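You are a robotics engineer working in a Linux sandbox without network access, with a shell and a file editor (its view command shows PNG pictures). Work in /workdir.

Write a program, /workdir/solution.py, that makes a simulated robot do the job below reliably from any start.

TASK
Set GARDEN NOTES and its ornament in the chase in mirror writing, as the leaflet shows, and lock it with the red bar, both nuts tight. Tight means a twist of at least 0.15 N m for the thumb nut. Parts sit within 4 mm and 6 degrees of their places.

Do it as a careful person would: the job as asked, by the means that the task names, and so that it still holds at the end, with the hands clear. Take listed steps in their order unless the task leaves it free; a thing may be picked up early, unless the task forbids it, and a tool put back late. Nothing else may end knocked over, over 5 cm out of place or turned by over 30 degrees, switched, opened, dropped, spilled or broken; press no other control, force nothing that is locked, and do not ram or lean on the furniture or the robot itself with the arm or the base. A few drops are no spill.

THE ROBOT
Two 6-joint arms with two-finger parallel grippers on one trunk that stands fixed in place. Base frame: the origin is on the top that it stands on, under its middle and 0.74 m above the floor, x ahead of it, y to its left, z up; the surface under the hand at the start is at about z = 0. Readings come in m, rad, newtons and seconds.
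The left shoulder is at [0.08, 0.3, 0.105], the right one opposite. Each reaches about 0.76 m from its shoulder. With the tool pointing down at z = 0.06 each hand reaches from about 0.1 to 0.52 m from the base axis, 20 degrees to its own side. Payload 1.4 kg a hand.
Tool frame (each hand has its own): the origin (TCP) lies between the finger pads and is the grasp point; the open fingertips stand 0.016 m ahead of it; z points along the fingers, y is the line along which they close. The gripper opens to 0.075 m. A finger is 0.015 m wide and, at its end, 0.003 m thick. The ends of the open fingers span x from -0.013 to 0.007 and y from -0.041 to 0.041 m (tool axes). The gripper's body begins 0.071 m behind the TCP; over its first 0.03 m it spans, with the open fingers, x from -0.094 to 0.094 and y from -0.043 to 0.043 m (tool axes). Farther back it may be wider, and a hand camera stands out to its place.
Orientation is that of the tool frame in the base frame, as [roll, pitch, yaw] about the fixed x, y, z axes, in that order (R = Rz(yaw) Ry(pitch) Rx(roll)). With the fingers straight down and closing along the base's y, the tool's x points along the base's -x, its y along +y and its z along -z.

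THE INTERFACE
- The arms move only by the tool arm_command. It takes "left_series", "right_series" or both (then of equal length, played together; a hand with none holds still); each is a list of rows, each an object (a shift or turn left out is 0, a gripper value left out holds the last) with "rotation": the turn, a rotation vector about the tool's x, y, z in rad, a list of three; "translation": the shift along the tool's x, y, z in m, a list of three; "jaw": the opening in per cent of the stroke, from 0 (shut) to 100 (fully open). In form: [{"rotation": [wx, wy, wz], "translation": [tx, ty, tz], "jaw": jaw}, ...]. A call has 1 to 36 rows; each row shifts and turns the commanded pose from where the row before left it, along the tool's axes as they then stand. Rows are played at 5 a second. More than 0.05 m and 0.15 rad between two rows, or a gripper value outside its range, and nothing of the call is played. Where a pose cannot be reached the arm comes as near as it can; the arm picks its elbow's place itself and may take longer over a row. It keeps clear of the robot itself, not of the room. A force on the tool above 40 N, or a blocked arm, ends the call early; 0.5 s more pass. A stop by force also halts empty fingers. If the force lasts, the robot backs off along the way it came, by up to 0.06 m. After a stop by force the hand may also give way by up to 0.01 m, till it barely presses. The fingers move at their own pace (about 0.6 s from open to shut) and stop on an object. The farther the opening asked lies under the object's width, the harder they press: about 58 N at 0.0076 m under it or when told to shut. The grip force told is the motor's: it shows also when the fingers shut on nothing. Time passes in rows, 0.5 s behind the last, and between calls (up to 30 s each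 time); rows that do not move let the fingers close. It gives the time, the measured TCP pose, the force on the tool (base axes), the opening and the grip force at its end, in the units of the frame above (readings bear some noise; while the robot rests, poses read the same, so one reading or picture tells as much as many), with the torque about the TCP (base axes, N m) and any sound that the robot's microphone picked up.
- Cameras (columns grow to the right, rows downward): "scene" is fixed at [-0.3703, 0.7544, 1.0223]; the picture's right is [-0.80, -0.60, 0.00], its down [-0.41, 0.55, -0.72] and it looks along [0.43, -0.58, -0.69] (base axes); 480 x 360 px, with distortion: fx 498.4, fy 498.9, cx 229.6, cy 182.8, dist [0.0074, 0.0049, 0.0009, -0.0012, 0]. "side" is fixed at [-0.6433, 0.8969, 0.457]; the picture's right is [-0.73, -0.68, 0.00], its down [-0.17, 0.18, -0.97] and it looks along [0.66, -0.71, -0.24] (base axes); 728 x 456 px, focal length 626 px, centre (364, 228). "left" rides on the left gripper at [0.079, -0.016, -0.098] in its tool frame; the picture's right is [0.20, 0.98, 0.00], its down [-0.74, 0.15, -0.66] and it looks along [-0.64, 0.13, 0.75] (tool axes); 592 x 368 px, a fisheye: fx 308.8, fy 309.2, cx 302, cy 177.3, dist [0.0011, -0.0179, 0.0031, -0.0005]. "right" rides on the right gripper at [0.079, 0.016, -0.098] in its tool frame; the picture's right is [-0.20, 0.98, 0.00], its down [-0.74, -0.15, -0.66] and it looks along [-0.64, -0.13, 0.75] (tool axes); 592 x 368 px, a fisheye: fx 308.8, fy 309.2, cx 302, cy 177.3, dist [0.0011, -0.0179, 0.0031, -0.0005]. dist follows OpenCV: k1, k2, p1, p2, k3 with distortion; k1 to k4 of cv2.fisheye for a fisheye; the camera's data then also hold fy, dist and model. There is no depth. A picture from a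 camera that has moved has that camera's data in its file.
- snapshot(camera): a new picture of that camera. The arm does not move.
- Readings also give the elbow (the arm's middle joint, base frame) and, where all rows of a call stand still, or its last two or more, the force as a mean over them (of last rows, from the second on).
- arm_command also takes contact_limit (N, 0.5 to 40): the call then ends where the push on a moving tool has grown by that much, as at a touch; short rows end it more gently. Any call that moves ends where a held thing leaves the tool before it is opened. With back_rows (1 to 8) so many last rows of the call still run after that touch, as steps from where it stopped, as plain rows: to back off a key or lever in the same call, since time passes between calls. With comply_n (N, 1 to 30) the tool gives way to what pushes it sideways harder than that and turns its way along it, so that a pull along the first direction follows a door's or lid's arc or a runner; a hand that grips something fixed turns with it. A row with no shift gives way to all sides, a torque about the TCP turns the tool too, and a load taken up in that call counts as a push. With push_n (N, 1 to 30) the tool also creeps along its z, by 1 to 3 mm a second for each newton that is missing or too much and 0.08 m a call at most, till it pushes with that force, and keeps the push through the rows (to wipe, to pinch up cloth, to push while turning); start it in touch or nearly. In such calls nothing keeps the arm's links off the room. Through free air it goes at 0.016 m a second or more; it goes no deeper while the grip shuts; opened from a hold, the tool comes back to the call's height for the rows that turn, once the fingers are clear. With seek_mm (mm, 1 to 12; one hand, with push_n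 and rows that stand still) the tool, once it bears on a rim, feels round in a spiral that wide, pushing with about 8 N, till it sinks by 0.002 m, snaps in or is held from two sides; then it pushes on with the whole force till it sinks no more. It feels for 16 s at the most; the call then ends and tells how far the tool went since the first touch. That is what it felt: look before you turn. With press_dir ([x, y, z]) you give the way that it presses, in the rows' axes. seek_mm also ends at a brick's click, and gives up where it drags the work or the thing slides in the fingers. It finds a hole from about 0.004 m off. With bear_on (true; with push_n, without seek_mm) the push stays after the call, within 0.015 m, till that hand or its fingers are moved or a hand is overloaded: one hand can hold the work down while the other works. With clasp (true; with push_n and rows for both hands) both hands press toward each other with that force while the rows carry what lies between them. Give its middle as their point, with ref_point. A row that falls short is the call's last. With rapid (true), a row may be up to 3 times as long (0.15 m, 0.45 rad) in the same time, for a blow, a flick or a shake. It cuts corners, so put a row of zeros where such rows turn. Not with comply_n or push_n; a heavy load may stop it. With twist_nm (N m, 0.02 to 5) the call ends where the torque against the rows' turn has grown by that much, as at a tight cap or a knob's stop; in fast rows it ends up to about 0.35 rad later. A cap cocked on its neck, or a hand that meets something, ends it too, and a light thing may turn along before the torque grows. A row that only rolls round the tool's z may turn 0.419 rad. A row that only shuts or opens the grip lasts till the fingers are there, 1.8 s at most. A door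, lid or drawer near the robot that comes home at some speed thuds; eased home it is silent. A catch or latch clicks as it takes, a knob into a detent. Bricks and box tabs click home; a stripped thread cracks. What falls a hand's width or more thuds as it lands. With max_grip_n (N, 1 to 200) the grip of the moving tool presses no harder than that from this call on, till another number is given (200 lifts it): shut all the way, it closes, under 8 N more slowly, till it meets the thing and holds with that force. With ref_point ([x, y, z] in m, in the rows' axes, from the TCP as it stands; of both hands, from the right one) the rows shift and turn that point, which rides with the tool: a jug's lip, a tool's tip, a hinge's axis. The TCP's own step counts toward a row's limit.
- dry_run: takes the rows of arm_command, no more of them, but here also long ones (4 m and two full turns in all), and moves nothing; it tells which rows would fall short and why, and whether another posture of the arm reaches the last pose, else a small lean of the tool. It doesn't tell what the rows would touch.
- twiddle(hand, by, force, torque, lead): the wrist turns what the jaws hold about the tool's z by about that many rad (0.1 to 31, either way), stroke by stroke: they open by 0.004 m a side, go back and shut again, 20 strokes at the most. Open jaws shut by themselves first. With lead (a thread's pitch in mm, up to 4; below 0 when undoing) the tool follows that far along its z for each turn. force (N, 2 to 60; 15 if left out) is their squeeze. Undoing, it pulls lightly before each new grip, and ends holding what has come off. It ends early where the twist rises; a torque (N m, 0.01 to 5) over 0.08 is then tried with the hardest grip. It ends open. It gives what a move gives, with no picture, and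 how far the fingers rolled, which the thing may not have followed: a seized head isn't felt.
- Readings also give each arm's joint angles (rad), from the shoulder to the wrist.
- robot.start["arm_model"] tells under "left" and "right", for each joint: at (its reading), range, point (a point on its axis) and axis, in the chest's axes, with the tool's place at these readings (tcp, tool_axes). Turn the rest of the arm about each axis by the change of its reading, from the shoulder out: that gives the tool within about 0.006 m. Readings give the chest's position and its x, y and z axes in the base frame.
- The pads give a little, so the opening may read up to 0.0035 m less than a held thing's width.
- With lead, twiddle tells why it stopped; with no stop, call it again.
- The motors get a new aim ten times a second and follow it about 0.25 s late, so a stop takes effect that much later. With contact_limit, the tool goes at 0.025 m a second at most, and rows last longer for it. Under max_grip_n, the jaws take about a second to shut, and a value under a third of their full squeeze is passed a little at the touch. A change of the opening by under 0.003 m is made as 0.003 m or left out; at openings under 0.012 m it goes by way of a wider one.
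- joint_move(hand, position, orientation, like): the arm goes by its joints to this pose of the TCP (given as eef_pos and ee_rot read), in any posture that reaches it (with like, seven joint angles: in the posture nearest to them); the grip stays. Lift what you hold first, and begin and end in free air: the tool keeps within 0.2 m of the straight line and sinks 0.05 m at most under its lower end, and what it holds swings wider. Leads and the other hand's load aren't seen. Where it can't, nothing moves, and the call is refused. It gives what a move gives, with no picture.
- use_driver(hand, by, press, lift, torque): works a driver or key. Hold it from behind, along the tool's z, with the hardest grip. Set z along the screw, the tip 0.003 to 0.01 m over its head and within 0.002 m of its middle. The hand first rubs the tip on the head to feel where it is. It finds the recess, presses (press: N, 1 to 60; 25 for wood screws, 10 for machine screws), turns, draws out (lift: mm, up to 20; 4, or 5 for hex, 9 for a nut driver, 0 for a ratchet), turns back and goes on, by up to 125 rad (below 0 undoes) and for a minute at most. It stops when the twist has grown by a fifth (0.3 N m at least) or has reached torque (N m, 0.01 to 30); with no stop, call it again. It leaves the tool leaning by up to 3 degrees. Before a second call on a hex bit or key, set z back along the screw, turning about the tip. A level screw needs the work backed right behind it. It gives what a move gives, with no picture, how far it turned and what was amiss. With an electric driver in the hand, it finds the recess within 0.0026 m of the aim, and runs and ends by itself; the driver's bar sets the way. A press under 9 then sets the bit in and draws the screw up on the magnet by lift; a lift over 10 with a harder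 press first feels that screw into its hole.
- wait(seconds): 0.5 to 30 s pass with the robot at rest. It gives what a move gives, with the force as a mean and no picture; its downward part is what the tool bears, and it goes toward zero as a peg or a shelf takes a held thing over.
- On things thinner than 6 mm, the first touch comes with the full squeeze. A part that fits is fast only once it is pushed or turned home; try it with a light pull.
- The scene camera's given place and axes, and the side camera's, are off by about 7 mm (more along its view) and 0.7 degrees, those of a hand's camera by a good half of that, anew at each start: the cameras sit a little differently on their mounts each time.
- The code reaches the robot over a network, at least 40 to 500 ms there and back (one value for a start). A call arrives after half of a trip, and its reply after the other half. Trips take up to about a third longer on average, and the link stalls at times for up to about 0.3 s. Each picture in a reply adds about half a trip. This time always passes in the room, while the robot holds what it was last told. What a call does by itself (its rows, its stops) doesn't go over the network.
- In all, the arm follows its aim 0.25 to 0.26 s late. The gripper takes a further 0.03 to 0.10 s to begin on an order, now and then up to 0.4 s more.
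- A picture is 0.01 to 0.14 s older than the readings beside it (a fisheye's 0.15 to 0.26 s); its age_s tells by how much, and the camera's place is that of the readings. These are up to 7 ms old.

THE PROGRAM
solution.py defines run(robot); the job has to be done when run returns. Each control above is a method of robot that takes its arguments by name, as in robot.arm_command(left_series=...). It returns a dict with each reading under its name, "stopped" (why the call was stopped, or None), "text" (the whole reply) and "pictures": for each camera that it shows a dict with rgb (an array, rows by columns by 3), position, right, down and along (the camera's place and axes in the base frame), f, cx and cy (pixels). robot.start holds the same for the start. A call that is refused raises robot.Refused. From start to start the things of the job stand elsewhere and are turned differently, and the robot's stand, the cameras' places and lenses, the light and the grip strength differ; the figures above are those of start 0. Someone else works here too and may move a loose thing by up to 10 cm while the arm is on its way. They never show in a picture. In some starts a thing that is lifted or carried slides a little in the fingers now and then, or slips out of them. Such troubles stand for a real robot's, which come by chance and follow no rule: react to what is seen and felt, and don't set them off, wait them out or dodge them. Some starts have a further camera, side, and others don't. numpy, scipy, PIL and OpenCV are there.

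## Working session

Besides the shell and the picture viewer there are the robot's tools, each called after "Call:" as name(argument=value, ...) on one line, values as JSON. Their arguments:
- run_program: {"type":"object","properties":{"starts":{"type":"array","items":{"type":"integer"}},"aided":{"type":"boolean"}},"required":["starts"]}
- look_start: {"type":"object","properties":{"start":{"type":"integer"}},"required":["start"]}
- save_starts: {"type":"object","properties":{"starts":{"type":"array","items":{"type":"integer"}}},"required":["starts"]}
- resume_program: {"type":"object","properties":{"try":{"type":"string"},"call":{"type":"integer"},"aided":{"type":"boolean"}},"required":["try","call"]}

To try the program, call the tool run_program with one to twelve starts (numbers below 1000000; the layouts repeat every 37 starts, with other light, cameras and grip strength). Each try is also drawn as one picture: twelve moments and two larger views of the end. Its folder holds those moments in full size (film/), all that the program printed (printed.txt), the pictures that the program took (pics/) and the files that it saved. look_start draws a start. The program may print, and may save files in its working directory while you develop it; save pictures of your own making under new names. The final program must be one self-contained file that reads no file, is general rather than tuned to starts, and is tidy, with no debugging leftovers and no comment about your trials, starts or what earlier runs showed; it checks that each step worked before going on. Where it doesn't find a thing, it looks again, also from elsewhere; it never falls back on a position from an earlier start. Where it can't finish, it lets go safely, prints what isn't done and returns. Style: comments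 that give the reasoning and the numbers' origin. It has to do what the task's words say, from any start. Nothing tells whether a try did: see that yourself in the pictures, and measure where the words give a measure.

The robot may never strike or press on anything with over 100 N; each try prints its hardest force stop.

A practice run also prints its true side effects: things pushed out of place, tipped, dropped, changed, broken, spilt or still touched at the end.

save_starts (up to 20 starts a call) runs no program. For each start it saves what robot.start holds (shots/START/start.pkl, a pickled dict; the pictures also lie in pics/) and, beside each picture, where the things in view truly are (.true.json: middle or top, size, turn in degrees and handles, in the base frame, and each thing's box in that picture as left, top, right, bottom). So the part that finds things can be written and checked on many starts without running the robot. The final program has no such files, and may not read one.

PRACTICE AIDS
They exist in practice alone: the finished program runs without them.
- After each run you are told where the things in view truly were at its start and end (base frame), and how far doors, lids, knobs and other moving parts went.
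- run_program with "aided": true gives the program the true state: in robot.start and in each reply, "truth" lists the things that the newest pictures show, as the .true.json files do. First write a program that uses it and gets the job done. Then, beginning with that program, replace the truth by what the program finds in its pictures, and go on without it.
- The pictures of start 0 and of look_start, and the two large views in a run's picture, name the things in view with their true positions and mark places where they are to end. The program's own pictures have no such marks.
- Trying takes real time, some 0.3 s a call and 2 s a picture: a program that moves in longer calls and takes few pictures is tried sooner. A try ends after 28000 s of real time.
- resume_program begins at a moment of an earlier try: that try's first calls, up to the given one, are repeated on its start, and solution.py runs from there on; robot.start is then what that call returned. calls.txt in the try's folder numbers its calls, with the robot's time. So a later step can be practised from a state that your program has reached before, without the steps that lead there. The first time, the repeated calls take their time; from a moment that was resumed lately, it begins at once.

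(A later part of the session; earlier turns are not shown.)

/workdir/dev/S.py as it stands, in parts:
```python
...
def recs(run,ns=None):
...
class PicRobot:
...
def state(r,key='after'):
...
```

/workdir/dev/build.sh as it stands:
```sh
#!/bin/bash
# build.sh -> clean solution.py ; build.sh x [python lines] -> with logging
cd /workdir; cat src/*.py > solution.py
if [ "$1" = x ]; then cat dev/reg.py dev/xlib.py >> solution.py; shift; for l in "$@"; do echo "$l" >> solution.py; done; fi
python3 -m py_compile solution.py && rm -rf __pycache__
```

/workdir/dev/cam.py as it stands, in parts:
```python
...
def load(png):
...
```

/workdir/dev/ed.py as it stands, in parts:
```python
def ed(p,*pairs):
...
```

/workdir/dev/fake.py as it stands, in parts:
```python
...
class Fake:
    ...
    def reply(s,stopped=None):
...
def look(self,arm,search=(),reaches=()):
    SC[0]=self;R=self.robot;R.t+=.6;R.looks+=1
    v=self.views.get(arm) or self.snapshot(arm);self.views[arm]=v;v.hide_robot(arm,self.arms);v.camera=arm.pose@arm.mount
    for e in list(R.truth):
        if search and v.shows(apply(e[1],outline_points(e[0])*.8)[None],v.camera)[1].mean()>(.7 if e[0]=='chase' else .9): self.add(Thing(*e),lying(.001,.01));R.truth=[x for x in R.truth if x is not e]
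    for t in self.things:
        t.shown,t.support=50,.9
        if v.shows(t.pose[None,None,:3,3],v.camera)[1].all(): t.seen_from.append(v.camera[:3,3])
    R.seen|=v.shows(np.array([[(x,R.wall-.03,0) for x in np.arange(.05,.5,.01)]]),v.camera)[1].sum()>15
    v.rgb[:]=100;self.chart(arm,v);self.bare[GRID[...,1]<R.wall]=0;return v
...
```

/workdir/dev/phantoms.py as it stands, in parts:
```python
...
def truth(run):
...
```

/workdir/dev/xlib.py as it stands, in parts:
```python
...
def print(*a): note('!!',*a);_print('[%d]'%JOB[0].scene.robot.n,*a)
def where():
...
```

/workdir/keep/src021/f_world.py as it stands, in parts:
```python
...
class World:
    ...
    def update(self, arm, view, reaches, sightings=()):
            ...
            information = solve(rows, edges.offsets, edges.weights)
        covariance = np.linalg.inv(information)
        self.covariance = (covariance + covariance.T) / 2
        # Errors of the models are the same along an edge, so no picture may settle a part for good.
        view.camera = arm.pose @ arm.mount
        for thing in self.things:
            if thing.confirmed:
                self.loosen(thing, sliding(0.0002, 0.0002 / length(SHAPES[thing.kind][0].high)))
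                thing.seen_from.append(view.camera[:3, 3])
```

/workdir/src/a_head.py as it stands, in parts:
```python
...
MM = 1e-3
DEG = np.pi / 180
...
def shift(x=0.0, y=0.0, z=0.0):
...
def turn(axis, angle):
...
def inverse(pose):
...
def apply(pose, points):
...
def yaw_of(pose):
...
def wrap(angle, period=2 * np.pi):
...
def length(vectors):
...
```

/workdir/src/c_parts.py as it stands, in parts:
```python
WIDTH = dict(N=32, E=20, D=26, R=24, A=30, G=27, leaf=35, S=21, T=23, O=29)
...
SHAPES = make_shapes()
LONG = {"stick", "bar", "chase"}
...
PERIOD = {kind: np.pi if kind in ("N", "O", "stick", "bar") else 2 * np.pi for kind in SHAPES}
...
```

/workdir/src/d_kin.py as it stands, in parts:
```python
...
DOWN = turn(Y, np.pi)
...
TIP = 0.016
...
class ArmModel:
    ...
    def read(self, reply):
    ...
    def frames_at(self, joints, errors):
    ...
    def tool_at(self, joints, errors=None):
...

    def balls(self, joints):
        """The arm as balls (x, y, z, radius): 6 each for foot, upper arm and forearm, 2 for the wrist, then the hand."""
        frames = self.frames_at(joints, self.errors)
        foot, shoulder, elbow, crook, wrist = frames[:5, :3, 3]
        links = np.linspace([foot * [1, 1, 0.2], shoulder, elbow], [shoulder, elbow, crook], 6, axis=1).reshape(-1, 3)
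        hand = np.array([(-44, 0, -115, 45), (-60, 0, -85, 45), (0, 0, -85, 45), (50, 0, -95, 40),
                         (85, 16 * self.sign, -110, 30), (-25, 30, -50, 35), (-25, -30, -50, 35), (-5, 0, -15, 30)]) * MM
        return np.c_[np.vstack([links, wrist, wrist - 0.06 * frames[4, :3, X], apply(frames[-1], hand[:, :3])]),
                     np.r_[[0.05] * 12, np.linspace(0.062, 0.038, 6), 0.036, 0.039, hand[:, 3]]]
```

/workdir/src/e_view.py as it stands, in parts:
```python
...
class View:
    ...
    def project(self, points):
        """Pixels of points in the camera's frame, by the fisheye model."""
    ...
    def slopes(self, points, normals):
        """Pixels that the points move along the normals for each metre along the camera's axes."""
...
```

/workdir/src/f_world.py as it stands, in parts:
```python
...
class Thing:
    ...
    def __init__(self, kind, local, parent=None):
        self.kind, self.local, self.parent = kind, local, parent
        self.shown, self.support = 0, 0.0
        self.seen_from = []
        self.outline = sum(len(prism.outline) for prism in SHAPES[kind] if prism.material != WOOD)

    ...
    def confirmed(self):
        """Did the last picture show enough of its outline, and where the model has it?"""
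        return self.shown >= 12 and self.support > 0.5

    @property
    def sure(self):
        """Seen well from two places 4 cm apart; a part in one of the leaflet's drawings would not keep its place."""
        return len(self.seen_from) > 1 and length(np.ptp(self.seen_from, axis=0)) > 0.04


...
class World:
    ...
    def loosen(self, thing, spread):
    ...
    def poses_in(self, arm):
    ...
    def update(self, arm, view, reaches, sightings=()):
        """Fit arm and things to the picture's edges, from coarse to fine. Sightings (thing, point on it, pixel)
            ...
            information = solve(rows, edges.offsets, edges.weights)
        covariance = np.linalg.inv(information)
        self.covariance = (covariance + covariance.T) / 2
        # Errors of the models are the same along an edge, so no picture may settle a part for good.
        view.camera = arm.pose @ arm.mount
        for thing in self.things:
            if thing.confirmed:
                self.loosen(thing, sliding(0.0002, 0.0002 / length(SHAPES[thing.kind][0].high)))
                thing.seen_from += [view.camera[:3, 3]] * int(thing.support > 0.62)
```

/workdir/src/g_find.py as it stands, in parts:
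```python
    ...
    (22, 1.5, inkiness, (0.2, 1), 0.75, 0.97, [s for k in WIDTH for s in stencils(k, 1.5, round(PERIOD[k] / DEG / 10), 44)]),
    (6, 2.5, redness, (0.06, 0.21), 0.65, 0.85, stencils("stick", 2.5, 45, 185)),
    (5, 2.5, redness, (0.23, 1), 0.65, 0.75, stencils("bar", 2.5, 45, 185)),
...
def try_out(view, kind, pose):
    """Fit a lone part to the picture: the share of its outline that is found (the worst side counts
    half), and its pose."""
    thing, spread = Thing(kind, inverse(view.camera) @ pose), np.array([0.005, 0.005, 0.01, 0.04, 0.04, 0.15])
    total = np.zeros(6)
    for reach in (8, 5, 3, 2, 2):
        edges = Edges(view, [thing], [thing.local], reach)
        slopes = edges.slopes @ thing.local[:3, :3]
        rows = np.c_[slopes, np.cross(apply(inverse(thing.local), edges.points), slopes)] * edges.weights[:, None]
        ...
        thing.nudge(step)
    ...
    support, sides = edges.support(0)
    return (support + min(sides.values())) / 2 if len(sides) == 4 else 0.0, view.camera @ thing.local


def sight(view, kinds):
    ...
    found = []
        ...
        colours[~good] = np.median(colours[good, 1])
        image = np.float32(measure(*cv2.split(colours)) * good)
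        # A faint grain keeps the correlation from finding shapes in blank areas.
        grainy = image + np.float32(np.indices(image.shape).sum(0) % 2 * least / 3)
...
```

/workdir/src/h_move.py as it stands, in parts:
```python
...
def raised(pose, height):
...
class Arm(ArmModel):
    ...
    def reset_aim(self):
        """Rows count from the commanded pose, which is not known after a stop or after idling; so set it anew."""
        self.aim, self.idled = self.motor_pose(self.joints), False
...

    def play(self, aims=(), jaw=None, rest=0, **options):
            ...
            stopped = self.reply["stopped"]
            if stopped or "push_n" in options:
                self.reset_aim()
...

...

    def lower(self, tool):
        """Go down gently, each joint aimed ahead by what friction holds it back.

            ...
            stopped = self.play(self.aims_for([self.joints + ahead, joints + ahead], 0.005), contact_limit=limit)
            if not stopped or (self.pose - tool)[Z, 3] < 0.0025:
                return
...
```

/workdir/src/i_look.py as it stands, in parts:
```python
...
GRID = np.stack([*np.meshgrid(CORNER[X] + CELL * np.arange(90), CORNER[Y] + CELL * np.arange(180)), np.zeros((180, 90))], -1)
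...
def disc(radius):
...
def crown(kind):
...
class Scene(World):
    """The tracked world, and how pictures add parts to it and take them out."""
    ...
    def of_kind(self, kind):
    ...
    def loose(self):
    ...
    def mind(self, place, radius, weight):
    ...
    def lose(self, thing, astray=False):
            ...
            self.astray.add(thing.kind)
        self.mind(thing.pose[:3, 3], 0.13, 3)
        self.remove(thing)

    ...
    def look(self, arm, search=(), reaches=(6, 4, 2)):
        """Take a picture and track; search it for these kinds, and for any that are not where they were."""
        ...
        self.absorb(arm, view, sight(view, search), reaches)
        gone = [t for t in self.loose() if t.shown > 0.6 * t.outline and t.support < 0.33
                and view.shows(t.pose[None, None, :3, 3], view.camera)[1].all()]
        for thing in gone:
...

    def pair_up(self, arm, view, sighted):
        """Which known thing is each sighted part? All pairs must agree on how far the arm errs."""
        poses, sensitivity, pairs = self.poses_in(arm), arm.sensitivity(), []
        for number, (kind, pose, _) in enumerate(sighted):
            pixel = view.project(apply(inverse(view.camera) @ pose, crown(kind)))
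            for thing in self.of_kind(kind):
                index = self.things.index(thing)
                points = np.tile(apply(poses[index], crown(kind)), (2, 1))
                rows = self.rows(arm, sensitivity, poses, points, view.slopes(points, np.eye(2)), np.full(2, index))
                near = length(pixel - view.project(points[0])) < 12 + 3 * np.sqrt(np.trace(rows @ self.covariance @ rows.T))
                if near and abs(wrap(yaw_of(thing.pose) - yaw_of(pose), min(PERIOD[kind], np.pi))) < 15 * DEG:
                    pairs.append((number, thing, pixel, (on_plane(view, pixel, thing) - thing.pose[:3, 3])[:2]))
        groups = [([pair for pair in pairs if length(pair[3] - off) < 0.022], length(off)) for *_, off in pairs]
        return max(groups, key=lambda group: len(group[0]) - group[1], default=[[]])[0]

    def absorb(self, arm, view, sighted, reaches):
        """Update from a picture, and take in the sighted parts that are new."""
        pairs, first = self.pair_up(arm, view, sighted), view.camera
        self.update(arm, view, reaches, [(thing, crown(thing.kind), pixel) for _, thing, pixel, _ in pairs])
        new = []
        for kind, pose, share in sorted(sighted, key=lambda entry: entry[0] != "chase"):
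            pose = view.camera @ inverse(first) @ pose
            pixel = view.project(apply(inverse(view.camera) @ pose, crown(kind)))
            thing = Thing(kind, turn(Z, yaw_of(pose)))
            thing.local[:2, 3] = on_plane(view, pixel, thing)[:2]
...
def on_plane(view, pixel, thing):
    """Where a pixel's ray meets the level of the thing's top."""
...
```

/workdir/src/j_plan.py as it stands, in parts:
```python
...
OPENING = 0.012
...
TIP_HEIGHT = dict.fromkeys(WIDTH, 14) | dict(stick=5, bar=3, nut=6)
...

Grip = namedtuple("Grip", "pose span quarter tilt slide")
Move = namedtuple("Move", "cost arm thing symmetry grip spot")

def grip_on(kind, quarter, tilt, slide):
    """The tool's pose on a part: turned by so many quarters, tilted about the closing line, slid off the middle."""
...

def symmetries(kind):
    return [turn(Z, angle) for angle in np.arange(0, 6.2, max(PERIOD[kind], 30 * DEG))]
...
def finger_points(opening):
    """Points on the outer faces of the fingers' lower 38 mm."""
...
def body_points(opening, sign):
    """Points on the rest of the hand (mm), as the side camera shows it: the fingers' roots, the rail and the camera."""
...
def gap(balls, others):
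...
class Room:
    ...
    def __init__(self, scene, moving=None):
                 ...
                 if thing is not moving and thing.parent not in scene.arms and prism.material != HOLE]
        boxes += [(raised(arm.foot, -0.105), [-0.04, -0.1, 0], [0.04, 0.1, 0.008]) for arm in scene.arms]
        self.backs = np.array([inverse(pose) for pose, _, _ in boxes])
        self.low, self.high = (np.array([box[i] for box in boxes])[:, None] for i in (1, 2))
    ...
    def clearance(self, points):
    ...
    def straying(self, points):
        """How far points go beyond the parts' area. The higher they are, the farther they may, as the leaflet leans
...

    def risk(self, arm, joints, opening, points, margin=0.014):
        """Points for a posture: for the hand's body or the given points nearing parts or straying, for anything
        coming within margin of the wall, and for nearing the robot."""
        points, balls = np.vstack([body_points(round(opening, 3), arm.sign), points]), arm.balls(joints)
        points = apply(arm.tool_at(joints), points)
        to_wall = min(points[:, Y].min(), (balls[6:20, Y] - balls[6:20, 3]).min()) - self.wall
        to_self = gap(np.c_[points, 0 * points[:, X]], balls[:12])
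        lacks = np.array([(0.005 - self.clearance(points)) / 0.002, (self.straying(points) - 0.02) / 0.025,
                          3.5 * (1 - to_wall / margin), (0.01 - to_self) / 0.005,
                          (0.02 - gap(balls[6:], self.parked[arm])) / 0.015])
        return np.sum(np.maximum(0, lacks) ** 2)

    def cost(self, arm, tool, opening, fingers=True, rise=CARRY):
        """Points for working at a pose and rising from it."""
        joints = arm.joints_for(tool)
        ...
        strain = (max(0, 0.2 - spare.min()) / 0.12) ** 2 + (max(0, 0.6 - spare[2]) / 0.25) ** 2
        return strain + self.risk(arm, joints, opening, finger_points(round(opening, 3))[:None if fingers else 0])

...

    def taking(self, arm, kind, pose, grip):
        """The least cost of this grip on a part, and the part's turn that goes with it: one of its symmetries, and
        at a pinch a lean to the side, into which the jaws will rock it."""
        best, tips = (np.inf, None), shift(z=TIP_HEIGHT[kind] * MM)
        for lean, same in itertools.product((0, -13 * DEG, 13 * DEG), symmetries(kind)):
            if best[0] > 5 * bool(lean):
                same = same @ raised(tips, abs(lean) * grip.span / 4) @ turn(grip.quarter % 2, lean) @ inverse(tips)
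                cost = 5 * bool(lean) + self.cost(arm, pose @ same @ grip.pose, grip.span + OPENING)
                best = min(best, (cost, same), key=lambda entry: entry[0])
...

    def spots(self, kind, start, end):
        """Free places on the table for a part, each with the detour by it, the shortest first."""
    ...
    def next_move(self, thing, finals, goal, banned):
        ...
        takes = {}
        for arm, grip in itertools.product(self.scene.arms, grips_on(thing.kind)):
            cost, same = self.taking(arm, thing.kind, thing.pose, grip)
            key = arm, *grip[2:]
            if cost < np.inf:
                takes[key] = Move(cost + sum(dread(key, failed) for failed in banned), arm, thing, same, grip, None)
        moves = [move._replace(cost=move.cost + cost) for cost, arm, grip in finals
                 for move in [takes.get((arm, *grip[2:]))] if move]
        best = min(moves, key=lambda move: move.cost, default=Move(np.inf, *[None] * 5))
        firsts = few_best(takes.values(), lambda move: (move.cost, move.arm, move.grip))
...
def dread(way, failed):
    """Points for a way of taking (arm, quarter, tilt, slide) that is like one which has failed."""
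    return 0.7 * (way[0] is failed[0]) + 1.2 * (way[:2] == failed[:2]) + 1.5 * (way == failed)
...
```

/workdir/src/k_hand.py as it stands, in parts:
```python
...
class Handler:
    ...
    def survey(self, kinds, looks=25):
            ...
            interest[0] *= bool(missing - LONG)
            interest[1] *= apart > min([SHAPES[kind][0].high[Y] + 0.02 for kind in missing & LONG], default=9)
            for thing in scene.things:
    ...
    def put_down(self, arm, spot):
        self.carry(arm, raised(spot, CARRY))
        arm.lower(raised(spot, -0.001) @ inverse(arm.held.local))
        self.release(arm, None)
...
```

View /tmp/m1.png

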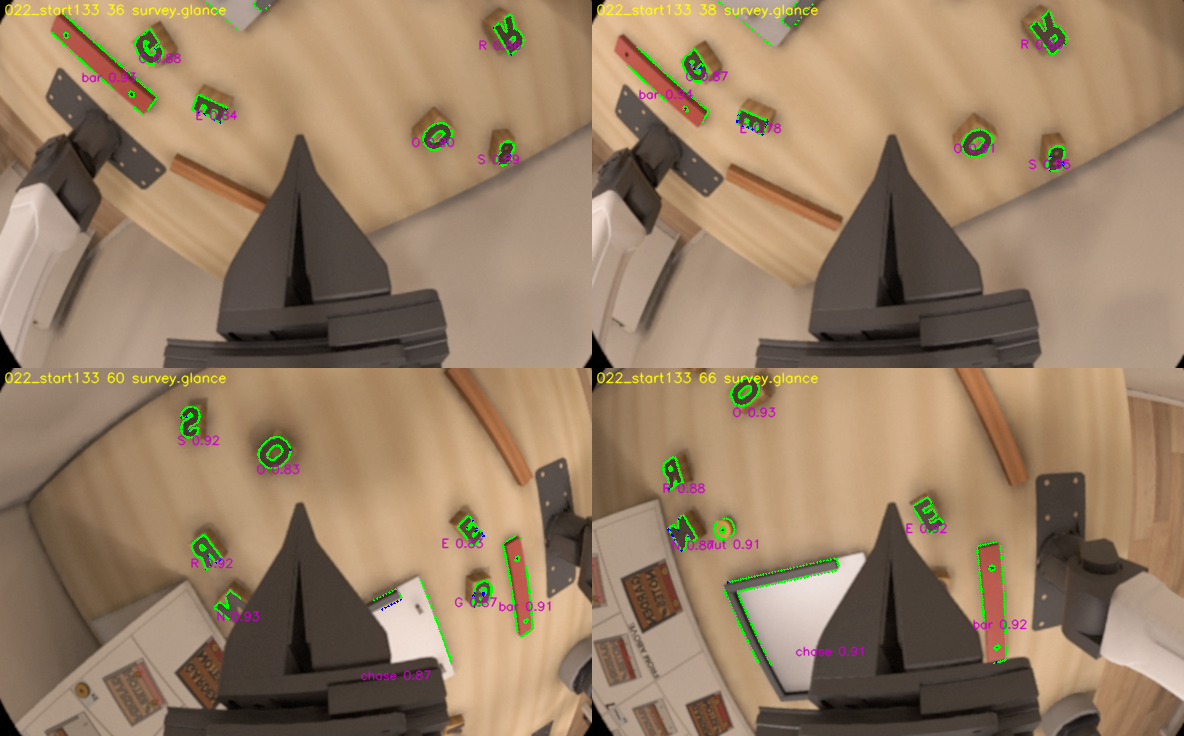

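```bash
cd /workdir; cat dev/ed.py; cp -r src keep/src022; cat > /tmp/e.py <<'EOF'
exec(open('/workdir/dev/ed.py').read())
ed('j_plan',
'''Grip = namedtuple("Grip", "pose span quarter tilt slide")''','''Grip = namedtuple("Grip", "pose span quarter tilt slide lean")''',
('def grip_on(','def symmetries('),'''def grip_on(kind, quarter, tilt, slide, lean):
    """The tool's pose on a part: turned by so many quarters, tilted about the closing line, slid off the middle.

    With a lean to the side, the jaws rock the part up on an edge. The upper finger must still meet it, so they go lower."""
    # Tilted, a corner of the fingertip (7 mm from its middle) comes lowest.
    height = (TIP_HEIGHT[kind] * (0.6 if lean else 1) + 7 * abs(np.sin(tilt))) * MM
    pose = turn(Z, quarter * np.pi / 2) @ shift(slide, 0, height) @ turn(Y, tilt) @ DOWN @ shift(z=-TIP)
    return Grip(pose, 2 * SHAPES[kind][0].high[X if quarter % 2 else Y], quarter, tilt, slide, lean)


@functools.cache
def grips_on(kind, leans=(0,)):
    quarters = range(4) if kind in WIDTH else [0] if kind == "nut" else [0, 2]
    return [grip_on(kind, quarter, tilt * DEG, slide, lean * DEG) for quarter in quarters for lean in leans
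            for tilt in (*range(-32, 33, 8), 36, 40) for slide in ((0, -0.05, 0.05) if kind in LONG else [0])]


def awkwardness(grip):
    return (grip.tilt / (20 * DEG)) ** 2 + 0.5 * (grip.quarter % 2) + 2 * bool(grip.slide) + 4 * bool(grip.lean)


''',
('    def risk(','    def cost('),'''    def risk(self, arm, joints, opening, points, margin=0.014):
        """Points for a posture: for the hand's body or the given points nearing parts or straying, for anything
        coming within margin of the wall, and for nearing the robot."""
        tool, balls = arm.tool_at(joints), arm.balls(joints)
        body, points = apply(tool, body_points(round(opening, 3), arm.sign)), apply(tool, points)
        # The body is 0.13 m from the fingertips, where 3 degrees make 7 mm.
        to_parts = min(self.clearance(body) - 0.007, self.clearance(points))
        points = np.vstack([body, points])
        to_wall = min(points[:, Y].min(), (balls[6:20, Y] - balls[6:20, 3]).min()) - self.wall
        lacks = np.array([(0.005 - to_parts) / 0.002, (self.straying(points) - 0.02) / 0.025, 3.5 * (1 - to_wall / margin),
                          (0.014 - arm.own_gap(joints, points)) / 0.004, (0.02 - gap(balls[6:], self.parked[arm])) / 0.015])
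        return np.sum(np.maximum(0, lacks) ** 2)

''',
'''        return strain + self.risk(arm, joints, opening, finger_points(round(opening, 3))[:None if fingers else 0])''',
'''        return strain + self.risk(arm, joints, opening, finger_points(round(opening, 3))[0 if fingers else -12:])''',
('    def taking(','    def spots('),'''    def taking(self, arm, kind, pose, grip):
        """The least cost of this grip on a part, and the part's turn that goes with it: a symmetry and the lean."""
        edge = turn(Z, grip.quarter * np.pi / 2) @ shift(y=-np.sign(grip.lean) * grip.span / 2)
        turns = [same @ edge @ turn(X, grip.lean) @ inverse(edge) for same in symmetries(kind)]
        costs = [self.cost(arm, pose @ turned @ grip.pose, grip.span + OPENING) for turned in turns]
        return min(costs) + awkwardness(grip), turns[np.argmin(costs)]

''',
'''        for arm, grip in itertools.product(self.scene.arms, grips_on(thing.kind)):
            cost, same = self.taking(arm, thing.kind, thing.pose, grip)
            key = arm, *grip[2:]
            if cost < np.inf:
                takes[key] = Move(cost + sum(dread(key, failed) for failed in banned), arm, thing, same, grip, None)
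''','''        for leans in (0,), (-13, 13):
            if all(move.cost > 4 for move in takes.values()):
                for arm, grip in itertools.product(self.scene.arms, grips_on(thing.kind, leans)):
                    cost, turned = self.taking(arm, thing.kind, thing.pose, grip)
                    key = arm, *grip[2:]
                    takes[key] = Move(cost + sum(dread(key, failed) for failed in banned), arm, thing, turned, grip, None)
''',
'''        moves = [move._replace(cost=move.cost + cost) for cost, arm, grip in finals
                 for move in [takes.get((arm, *grip[2:]))] if move]
''','''        moves = [move._replace(cost=move.cost + cost) for cost, arm, grip in finals for move in [takes[arm, *grip[2:]]]]
''',
'(arm, quarter, tilt, slide) that','(arm, quarter, tilt, slide, lean) that',
'''        boxes += [(raised(arm.foot, -0.105), [-0.04, -0.1, 0], [0.04, 0.1, 0.008]) for arm in scene.arms]
''','''        boxes += [(raised(arm.foot, -0.105), [-0.04, -0.1, 0], [0.04, 0.1, 0.008]) for arm in scene.arms]
''')
ed('d_kin','''    def balls(self, joints):''','''    def own_gap(self, joints, points):
        """How far points keep from where the robot won't let its hand go: round the foot's plate, the column and
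        the upper arm. The sizes are fitted to the answers of dry_run, within 8 mm."""
        foot, shoulder, elbow = self.frames_at(joints, self.errors)[:3, :3, 3]
        plate = length(np.maximum(np.abs(points - foot * [1, 1, 0]) - [0.008, 0.076, 0.044], 0)) - 0.033
        column = length(points[:, None] - np.linspace(foot * [1, 1, 0.2], shoulder, 5)) - 0.042
        return min(plate.min(), column.min(), length(points[:, None] - np.linspace(shoulder, elbow, 14)).min() - 0.03)

    def balls(self, joints):''')
ed('h_move','''            if stopped or "push_n" in options:''','''            if stopped or "push_n" in options or "out of reach" in self.reply["text"]:''',
'''which is not known after a stop or after idling; so set it anew''','''which a stop, falling short or idling leave unknown; so set it anew''',
'''    def lower(self, tool):''','''    def lower(self, tool, within=0.0025):''','''[Z, 3] < 0.0025:''','''[Z, 3] < within:''')
ed('k_hand','''        arm.lower(raised(spot, -0.001) @ inverse(arm.held.local))''','''        # No part is thinner than 10 mm, so a touch within 8 mm is the table's.
        arm.lower(raised(spot, -0.001) @ inverse(arm.held.local), 0.008)''',
'''            interest[1] *= apart >''','''            interest[1] *= 5.0 ** -np.sign(cv2.erode(scene.bare, disc(0.02))[::2, ::2])
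            interest[1] *= apart >''')
ed('f_world','''        """Did the last picture show enough of its outline, and where the model has it?"""
        return self.shown >= 12 and self.support > 0.5
''','''        """Did the last picture show enough of its outline, and where the model has it?"""
        return self.shown >= 12 and self.support > (0.5 if self.sure else 0.68)
''',
'''        """Seen well from two places 4 cm apart; a part in one of the leaflet's drawings would not keep its place."""
        return len(self.seen_from) > 1 and length(np.ptp(self.seen_from, axis=0)) > 0.04
''','''        """Seen from two places 4 cm apart, and once clearly. True parts mostly show 0.8 to 0.95 of their outline,
        chance likenesses in the leaflet or in other things up to 0.74."""
        return bool(self.best > 0.78 and length(np.ptp(self.seen_from, axis=0)) > 0.04)
''',
'''        self.shown, self.support = 0, 0.0
''','''        self.shown, self.support, self.best = 0, 0.0, 0.0
''',
'''                thing.seen_from += [view.camera[:3, 3]] * int(thing.support > 0.62)
''','''                thing.seen_from.append(view.camera[:3, 3])
                thing.best = max(thing.best, thing.support * (thing.shown > 0.3 * thing.outline))
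''')
ed('i_look',
'''        gone = [t for t in self.loose() if t.shown > 0.6 * t.outline and t.support < 0.33
''','''        gone = [t for t in self.loose() if t.shown > 0.6 * t.outline and t.support < (0.33 if t.sure else 0.55)
''',
'''        self.mind(thing.pose[:3, 3], 0.13, 3)
''','''        if thing.sure:
            self.mind(thing.pose[:3, 3], 0.13, 3)
            self.bare[length(GRID - thing.pose[:3, 3]) < 0.13] = 0
''',
('    def pair_up(','    def absorb('),'''    def pair_up(self, arm, view, sighted):
        """Which known thing is each sighted part? All pairs must agree on how far the arm errs.

        Where several agree on more than the filter thinks possible, the filter is wrong about the arm."""
        poses, sensitivity, pairs = self.poses_in(arm), arm.sensitivity(), []
        for kind, pose, _ in sighted:
            pixel = view.project(apply(inverse(view.camera) @ pose, crown(kind)))
            for thing in self.of_kind(kind):
                index = self.things.index(thing)
                points = np.tile(apply(poses[index], crown(kind)), (2, 1))
                rows = self.rows(arm, sensitivity, poses, points, view.slopes(points, np.eye(2)), np.full(2, index))
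                near = length(pixel - view.project(points[0])) < 12 + 3 * np.sqrt(np.trace(rows @ self.covariance @ rows.T))
                off = (on_plane(view, pixel, thing) - thing.pose[:3, 3])[:2]
                if length(off) < 0.1 and abs(wrap(yaw_of(thing.pose) - yaw_of(pose), min(PERIOD[kind], np.pi))) < 15 * DEG:
                    pairs.append((thing, pixel, off, near))
        groups = [([pair for pair in pairs if length(pair[2] - off) < 0.022], length(off)) for _, _, off, _ in pairs]
        group = max(groups, key=lambda group: len(group[0]) - group[1], default=[[]])[0]
        expected = [pair for pair in group if pair[3]]
        if len(group) > 2 * len(expected) + 1:
            self.loosen(arm, arm.SPREAD)
            expected = group
        return [(thing, crown(thing.kind), pixel) for thing, pixel, _, _ in expected]

''',
'''        pairs, first = self.pair_up(arm, view, sighted), view.camera
        self.update(arm, view, reaches, [(thing, crown(thing.kind), pixel) for _, thing, pixel, _ in pairs])
''','''        first = view.camera
        self.update(arm, view, reaches, self.pair_up(arm, view, sighted))
''')
ed('g_find','''(6, 2.5, redness, (0.06, 0.21), 0.65, 0.85,''','''(6, 2.5, redness, (0.06, 0.21), 0.65, 0.7,''',
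'''    half), and its pose."""''','''    half), and its pose. A long part may have one end hidden."""''',
'''if len(sides) == 4 else 0.0''','''if len(sides) + (kind in LONG) >= 4 else 0.0''',
'''        image = np.float32(measure(*cv2.split(colours)) * good)
''','''        # What is hidden speaks neither for a part nor against it.
        image = np.float32(np.where(good, measure(*cv2.split(colours)), least / 2))
''')
EOF
python3 /tmp/e.py; cat dev/t_wall.py
```

```text
def ed(p,*pairs):
    p='/workdir/src/'+p+'.py' if '/' not in p else p;s=open(p).read()
    for a,b in zip(pairs[::2],pairs[1::2]):
        if isinstance(a,tuple):
            i=s.index(a[0]);j=s.index(a[1],i+1);s=s[:i]+b+s[j:]
        else:
            assert s.count(a)==1,(s.count(a),a);s=s.replace(a,b)
    open(p,'w').write(s)
# replay the surveys of earlier runs with the present code: wall estimate, parts found
exec(open('/workdir/dev/S.py').read())
W=pickle.load(open('/workdir/keep/walls.pkl','rb'))
def resurvey(run,verbose=True,limit=26):
    rs=[r for r in recs(run) if r['tag'].endswith('survey')][:limit];k=int(run.split('start')[1])%37
    class R: start=pickle.load(open(f'/workdir/shots/{k}/start.pkl','rb'))
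    sc=Scene(R());out=[]
    for r in rs:
        if 'find' in r['tag']: break
        old,oa=state(r,'before');sc.robot=PicRobot(r)
        for a,b in zip(sc.arms,old.arms): a.joints,a.width,a.mount=b.joints,b.width,b.mount
        a=sc.arms[r['h']=='left'];n=len(sc.wall_rays) and sc.wall_rays[-1]
        sc.look(a,SHAPES,reaches=(10,6,4,2));out.append('%s%.0f%s'%(a.name[0],-sc.wall()*1e3,'*%d'%len(sc.wall_rays[-1][2]) if sc.wall_rays and sc.wall_rays[-1] is not n else ''))
    print(run,'true %.0f'%(-W[k][0]*1e3),' '.join(out),'|',sum(t.sure for t in sc.things),[t.kind for t in sc.things if not t.sure],[np.round(np.median(a.casts,0)*100) for a in sc.arms]);return sc
if __name__=='__main__':
    for run in sys.argv[1:]: resurvey(run)
```

```bash
cd /workdir; cat > /tmp/e.py <<'EOF'
exec(open('/workdir/dev/ed.py').read())
ed('j_plan','''        return strain + self.risk(arm, joints, opening, finger_points(round(opening, 3))[0 if fingers else -12:])''',
'''        return strain + self.risk(arm, joints, opening, finger_points(round(opening, 3)) if fingers else [(0, 0, -0.07)])''')
EOF
python3 /tmp/e.py; cat > dev/resurvey.py <<'EOF'
# replay the first surveys of earlier runs with the present code
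__name__='x';exec(open('/workdir/dev/phantoms.py').read())
for run in sys.argv[1:]:
    k=int(run.split('start')[1])%37;T=truth(run)
    class R: start=pickle.load(open(f'/workdir/shots/{k}/start.pkl','rb'))
    sc=Scene(R());out=[];ph=set()
    for r in recs(run):
        if not r['tag'].endswith('glance'): break
        old,oa=state(r,'before');sc.robot=PicRobot(r)
        for a,b in zip(sc.arms,old.arms): a.joints,a.width,a.mount=b.joints,b.width,b.mount
        a=sc.arms[r['h']=='left'];sc.look(a,SHAPES,reaches=(10,6,4,2));out.append(sum(t.sure for t in sc.things))
        ph|={t.kind+'%d'%r['n']+'!'*t.sure for t in sc.things if t.kind not in('nut','bar') and t.shown and any(k==t.kind for k,p in T) and not any(k==t.kind and length((p-t.pose)[:2,3])<.04 for k,p in T)}
    E=np.array([min([(t.pose-p)[:2,3] for k,p in T if k==t.kind],key=length) for t in sc.things if any(k==t.kind for k,p in T)])
    print(run[-3:],*out,'| unsure',[t.kind for t in sc.things if not t.sure],'phantoms',ph,'err %.1f'%(length(E-np.median(E,0)).max()*1e3))
EOF
time python3 dev/resurvey.py $(ls runs | grep ^022)
```

```text
111 0 2 7 9 12 14 14 17 18 18 19 19 19 19 19 19 19 19 | unsure [] phantoms set() err 7.6
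112 0 4 7 7 8 11 14 16 18 18 18 19 19 19 19 19 19 19 19 19 19 19 19 19 | unsure [] phantoms set() err 2.7
120 0 6 7 7 12 12 13 13 17 18 18 19 19 19 19 19 19 | unsure [] phantoms set() err 1.7
121 0 0 4 6 9 9 13 14 14 15 16 17 17 18 19 19 19 19 19 | unsure [] phantoms set() err 4.1
125 0 3 4 6 9 11 13 13 13 16 17 18 19 | unsure [] phantoms set() err 2.3
127 0 0 0 5 8 12 13 14 14 14 14 13 14 14 14 14 14 14 14 14 14 14 14 14 14 14 14 14 14 14 14 15 16 17 | unsure ['S', 'N'] phantoms set() err 5.4
129 0 2 5 7 10 16 16 16 17 18 18 18 19 19 18 | unsure ['N'] phantoms set() err 2.1
133 0 2 6 7 10 13 14 17 17 19 19 19 19 19 19 19 19 19 19 19 19 19 19 19 19 19 19 19 19 19 | unsure [] phantoms set() err 2.9
137 0 0 4 6 9 9 13 14 15 16 16 16 17 17 17 19 | unsure [] phantoms set() err 3.0
142 0 4 6 7 10 11 13 15 16 16 17 18 19 | unsure [] phantoms set() err 4.2
144 0 4 6 9 13 13 18 18 17 18 18 19 19 19 19 19 19 19 19 19 | unsure [] phantoms set() err 6.2
146 0 2 4 6 9 11 12 16 16 18 18 18 18 18 19 19 | unsure [] phantoms {'leaf18', 'leaf14'} err 5.2
real	5m0.825s
user	4m58.132s
sys	0m1.881s
```

```bash
cd /workdir; sed -i "s/t.seen_from.append(v.camera\[:3,3\])/t.seen_from.append(v.camera[:3,3]);t.best=.9/" dev/fake.py; sed -n '60,80p' dev/fake.py; time python3 dev/fake.py 35 18 0 26
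```

```text
    OUT.append('%s:%s%d/%d%s=%.0f%s'%(m.thing.kind,m.arm.name[0],m.grip.quarter,round(m.grip.tilt/DEG),'s'*bool(m.grip.slide)+'L'*int(m.symmetry[2,2]<.99),m.cost,'' if m.spot is None else '>'));_take(self,m)
Job.take=take
_screw=Job.screw
def screw(self,arm,grip,nut,place,turns): OUT.append('(%.0f)'%(np.ptp(turns)/DEG));_screw(self,arm,grip,nut,place,turns)
Job.screw=screw
_survey=Job.survey
def survey(self,e,n=25):
    a=self.scene.robot.looks;_survey(self,e,n);a=self.scene.robot.looks-a
    if a: OUT.append('survey%d'%a)
Job.survey=survey
for k in map(int,sys.argv[1:]):
    OUT=[];R=Fake(k);t=time.time();run(R);print(k,'t%.0f looks%d cpu%.0f lim%.2f wall%.0f@%s |'%(R.t,R.looks,time.time()-t,R.far,R.near[0]*1e3,R.near[1]),' '.join(o for o in OUT if '=' not in o or ALL or int(o.split('=')[1].strip('>'))>=6),'regrasps',sum('>' in o for o in OUT),flush=True)
The forme is set and locked.
35 t1339 looks83 cpu21 lim-0.00 wall25@O:r0/16=8 | survey12 O:r0/16=8 (250) (240) regrasps 1
The forme is set and locked.
18 t1489 looks98 cpu24 lim-0.00 wall16@E:r2/0=4> | survey18 O:r3/32=7> stick:r0/32s=10> (220) nut:r0/-16=9 (140) regrasps 3
The forme is set and locked.
0 t1448 looks96 cpu29 lim-0.00 wall6@N:r0/36=7 | survey17 N:r0/36=7 (240) (240) regrasps 5
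The forme is set and locked.
26 t1427 looks91 cpu18 lim-0.00 wall14@O:r2/-16=6 | survey12 stick:l2/0=6> leaf:l2/-24=6> O:r2/-16=6 stick:l0/-32=6 (240) (240) regrasps 4
real	1m31.692s
user	1m31.147s
sys	0m0.108s
```

```bash
cd /workdir; dev/build.sh x 'CAP=6500'; (python3 dev/fake.py $(seq 1 2 36) > /tmp/fake1.txt 2>&1 &); (python3 dev/fake.py $(seq 2 2 36) > /tmp/fake2.txt 2>&1 &)
```

```text
(no output)
```

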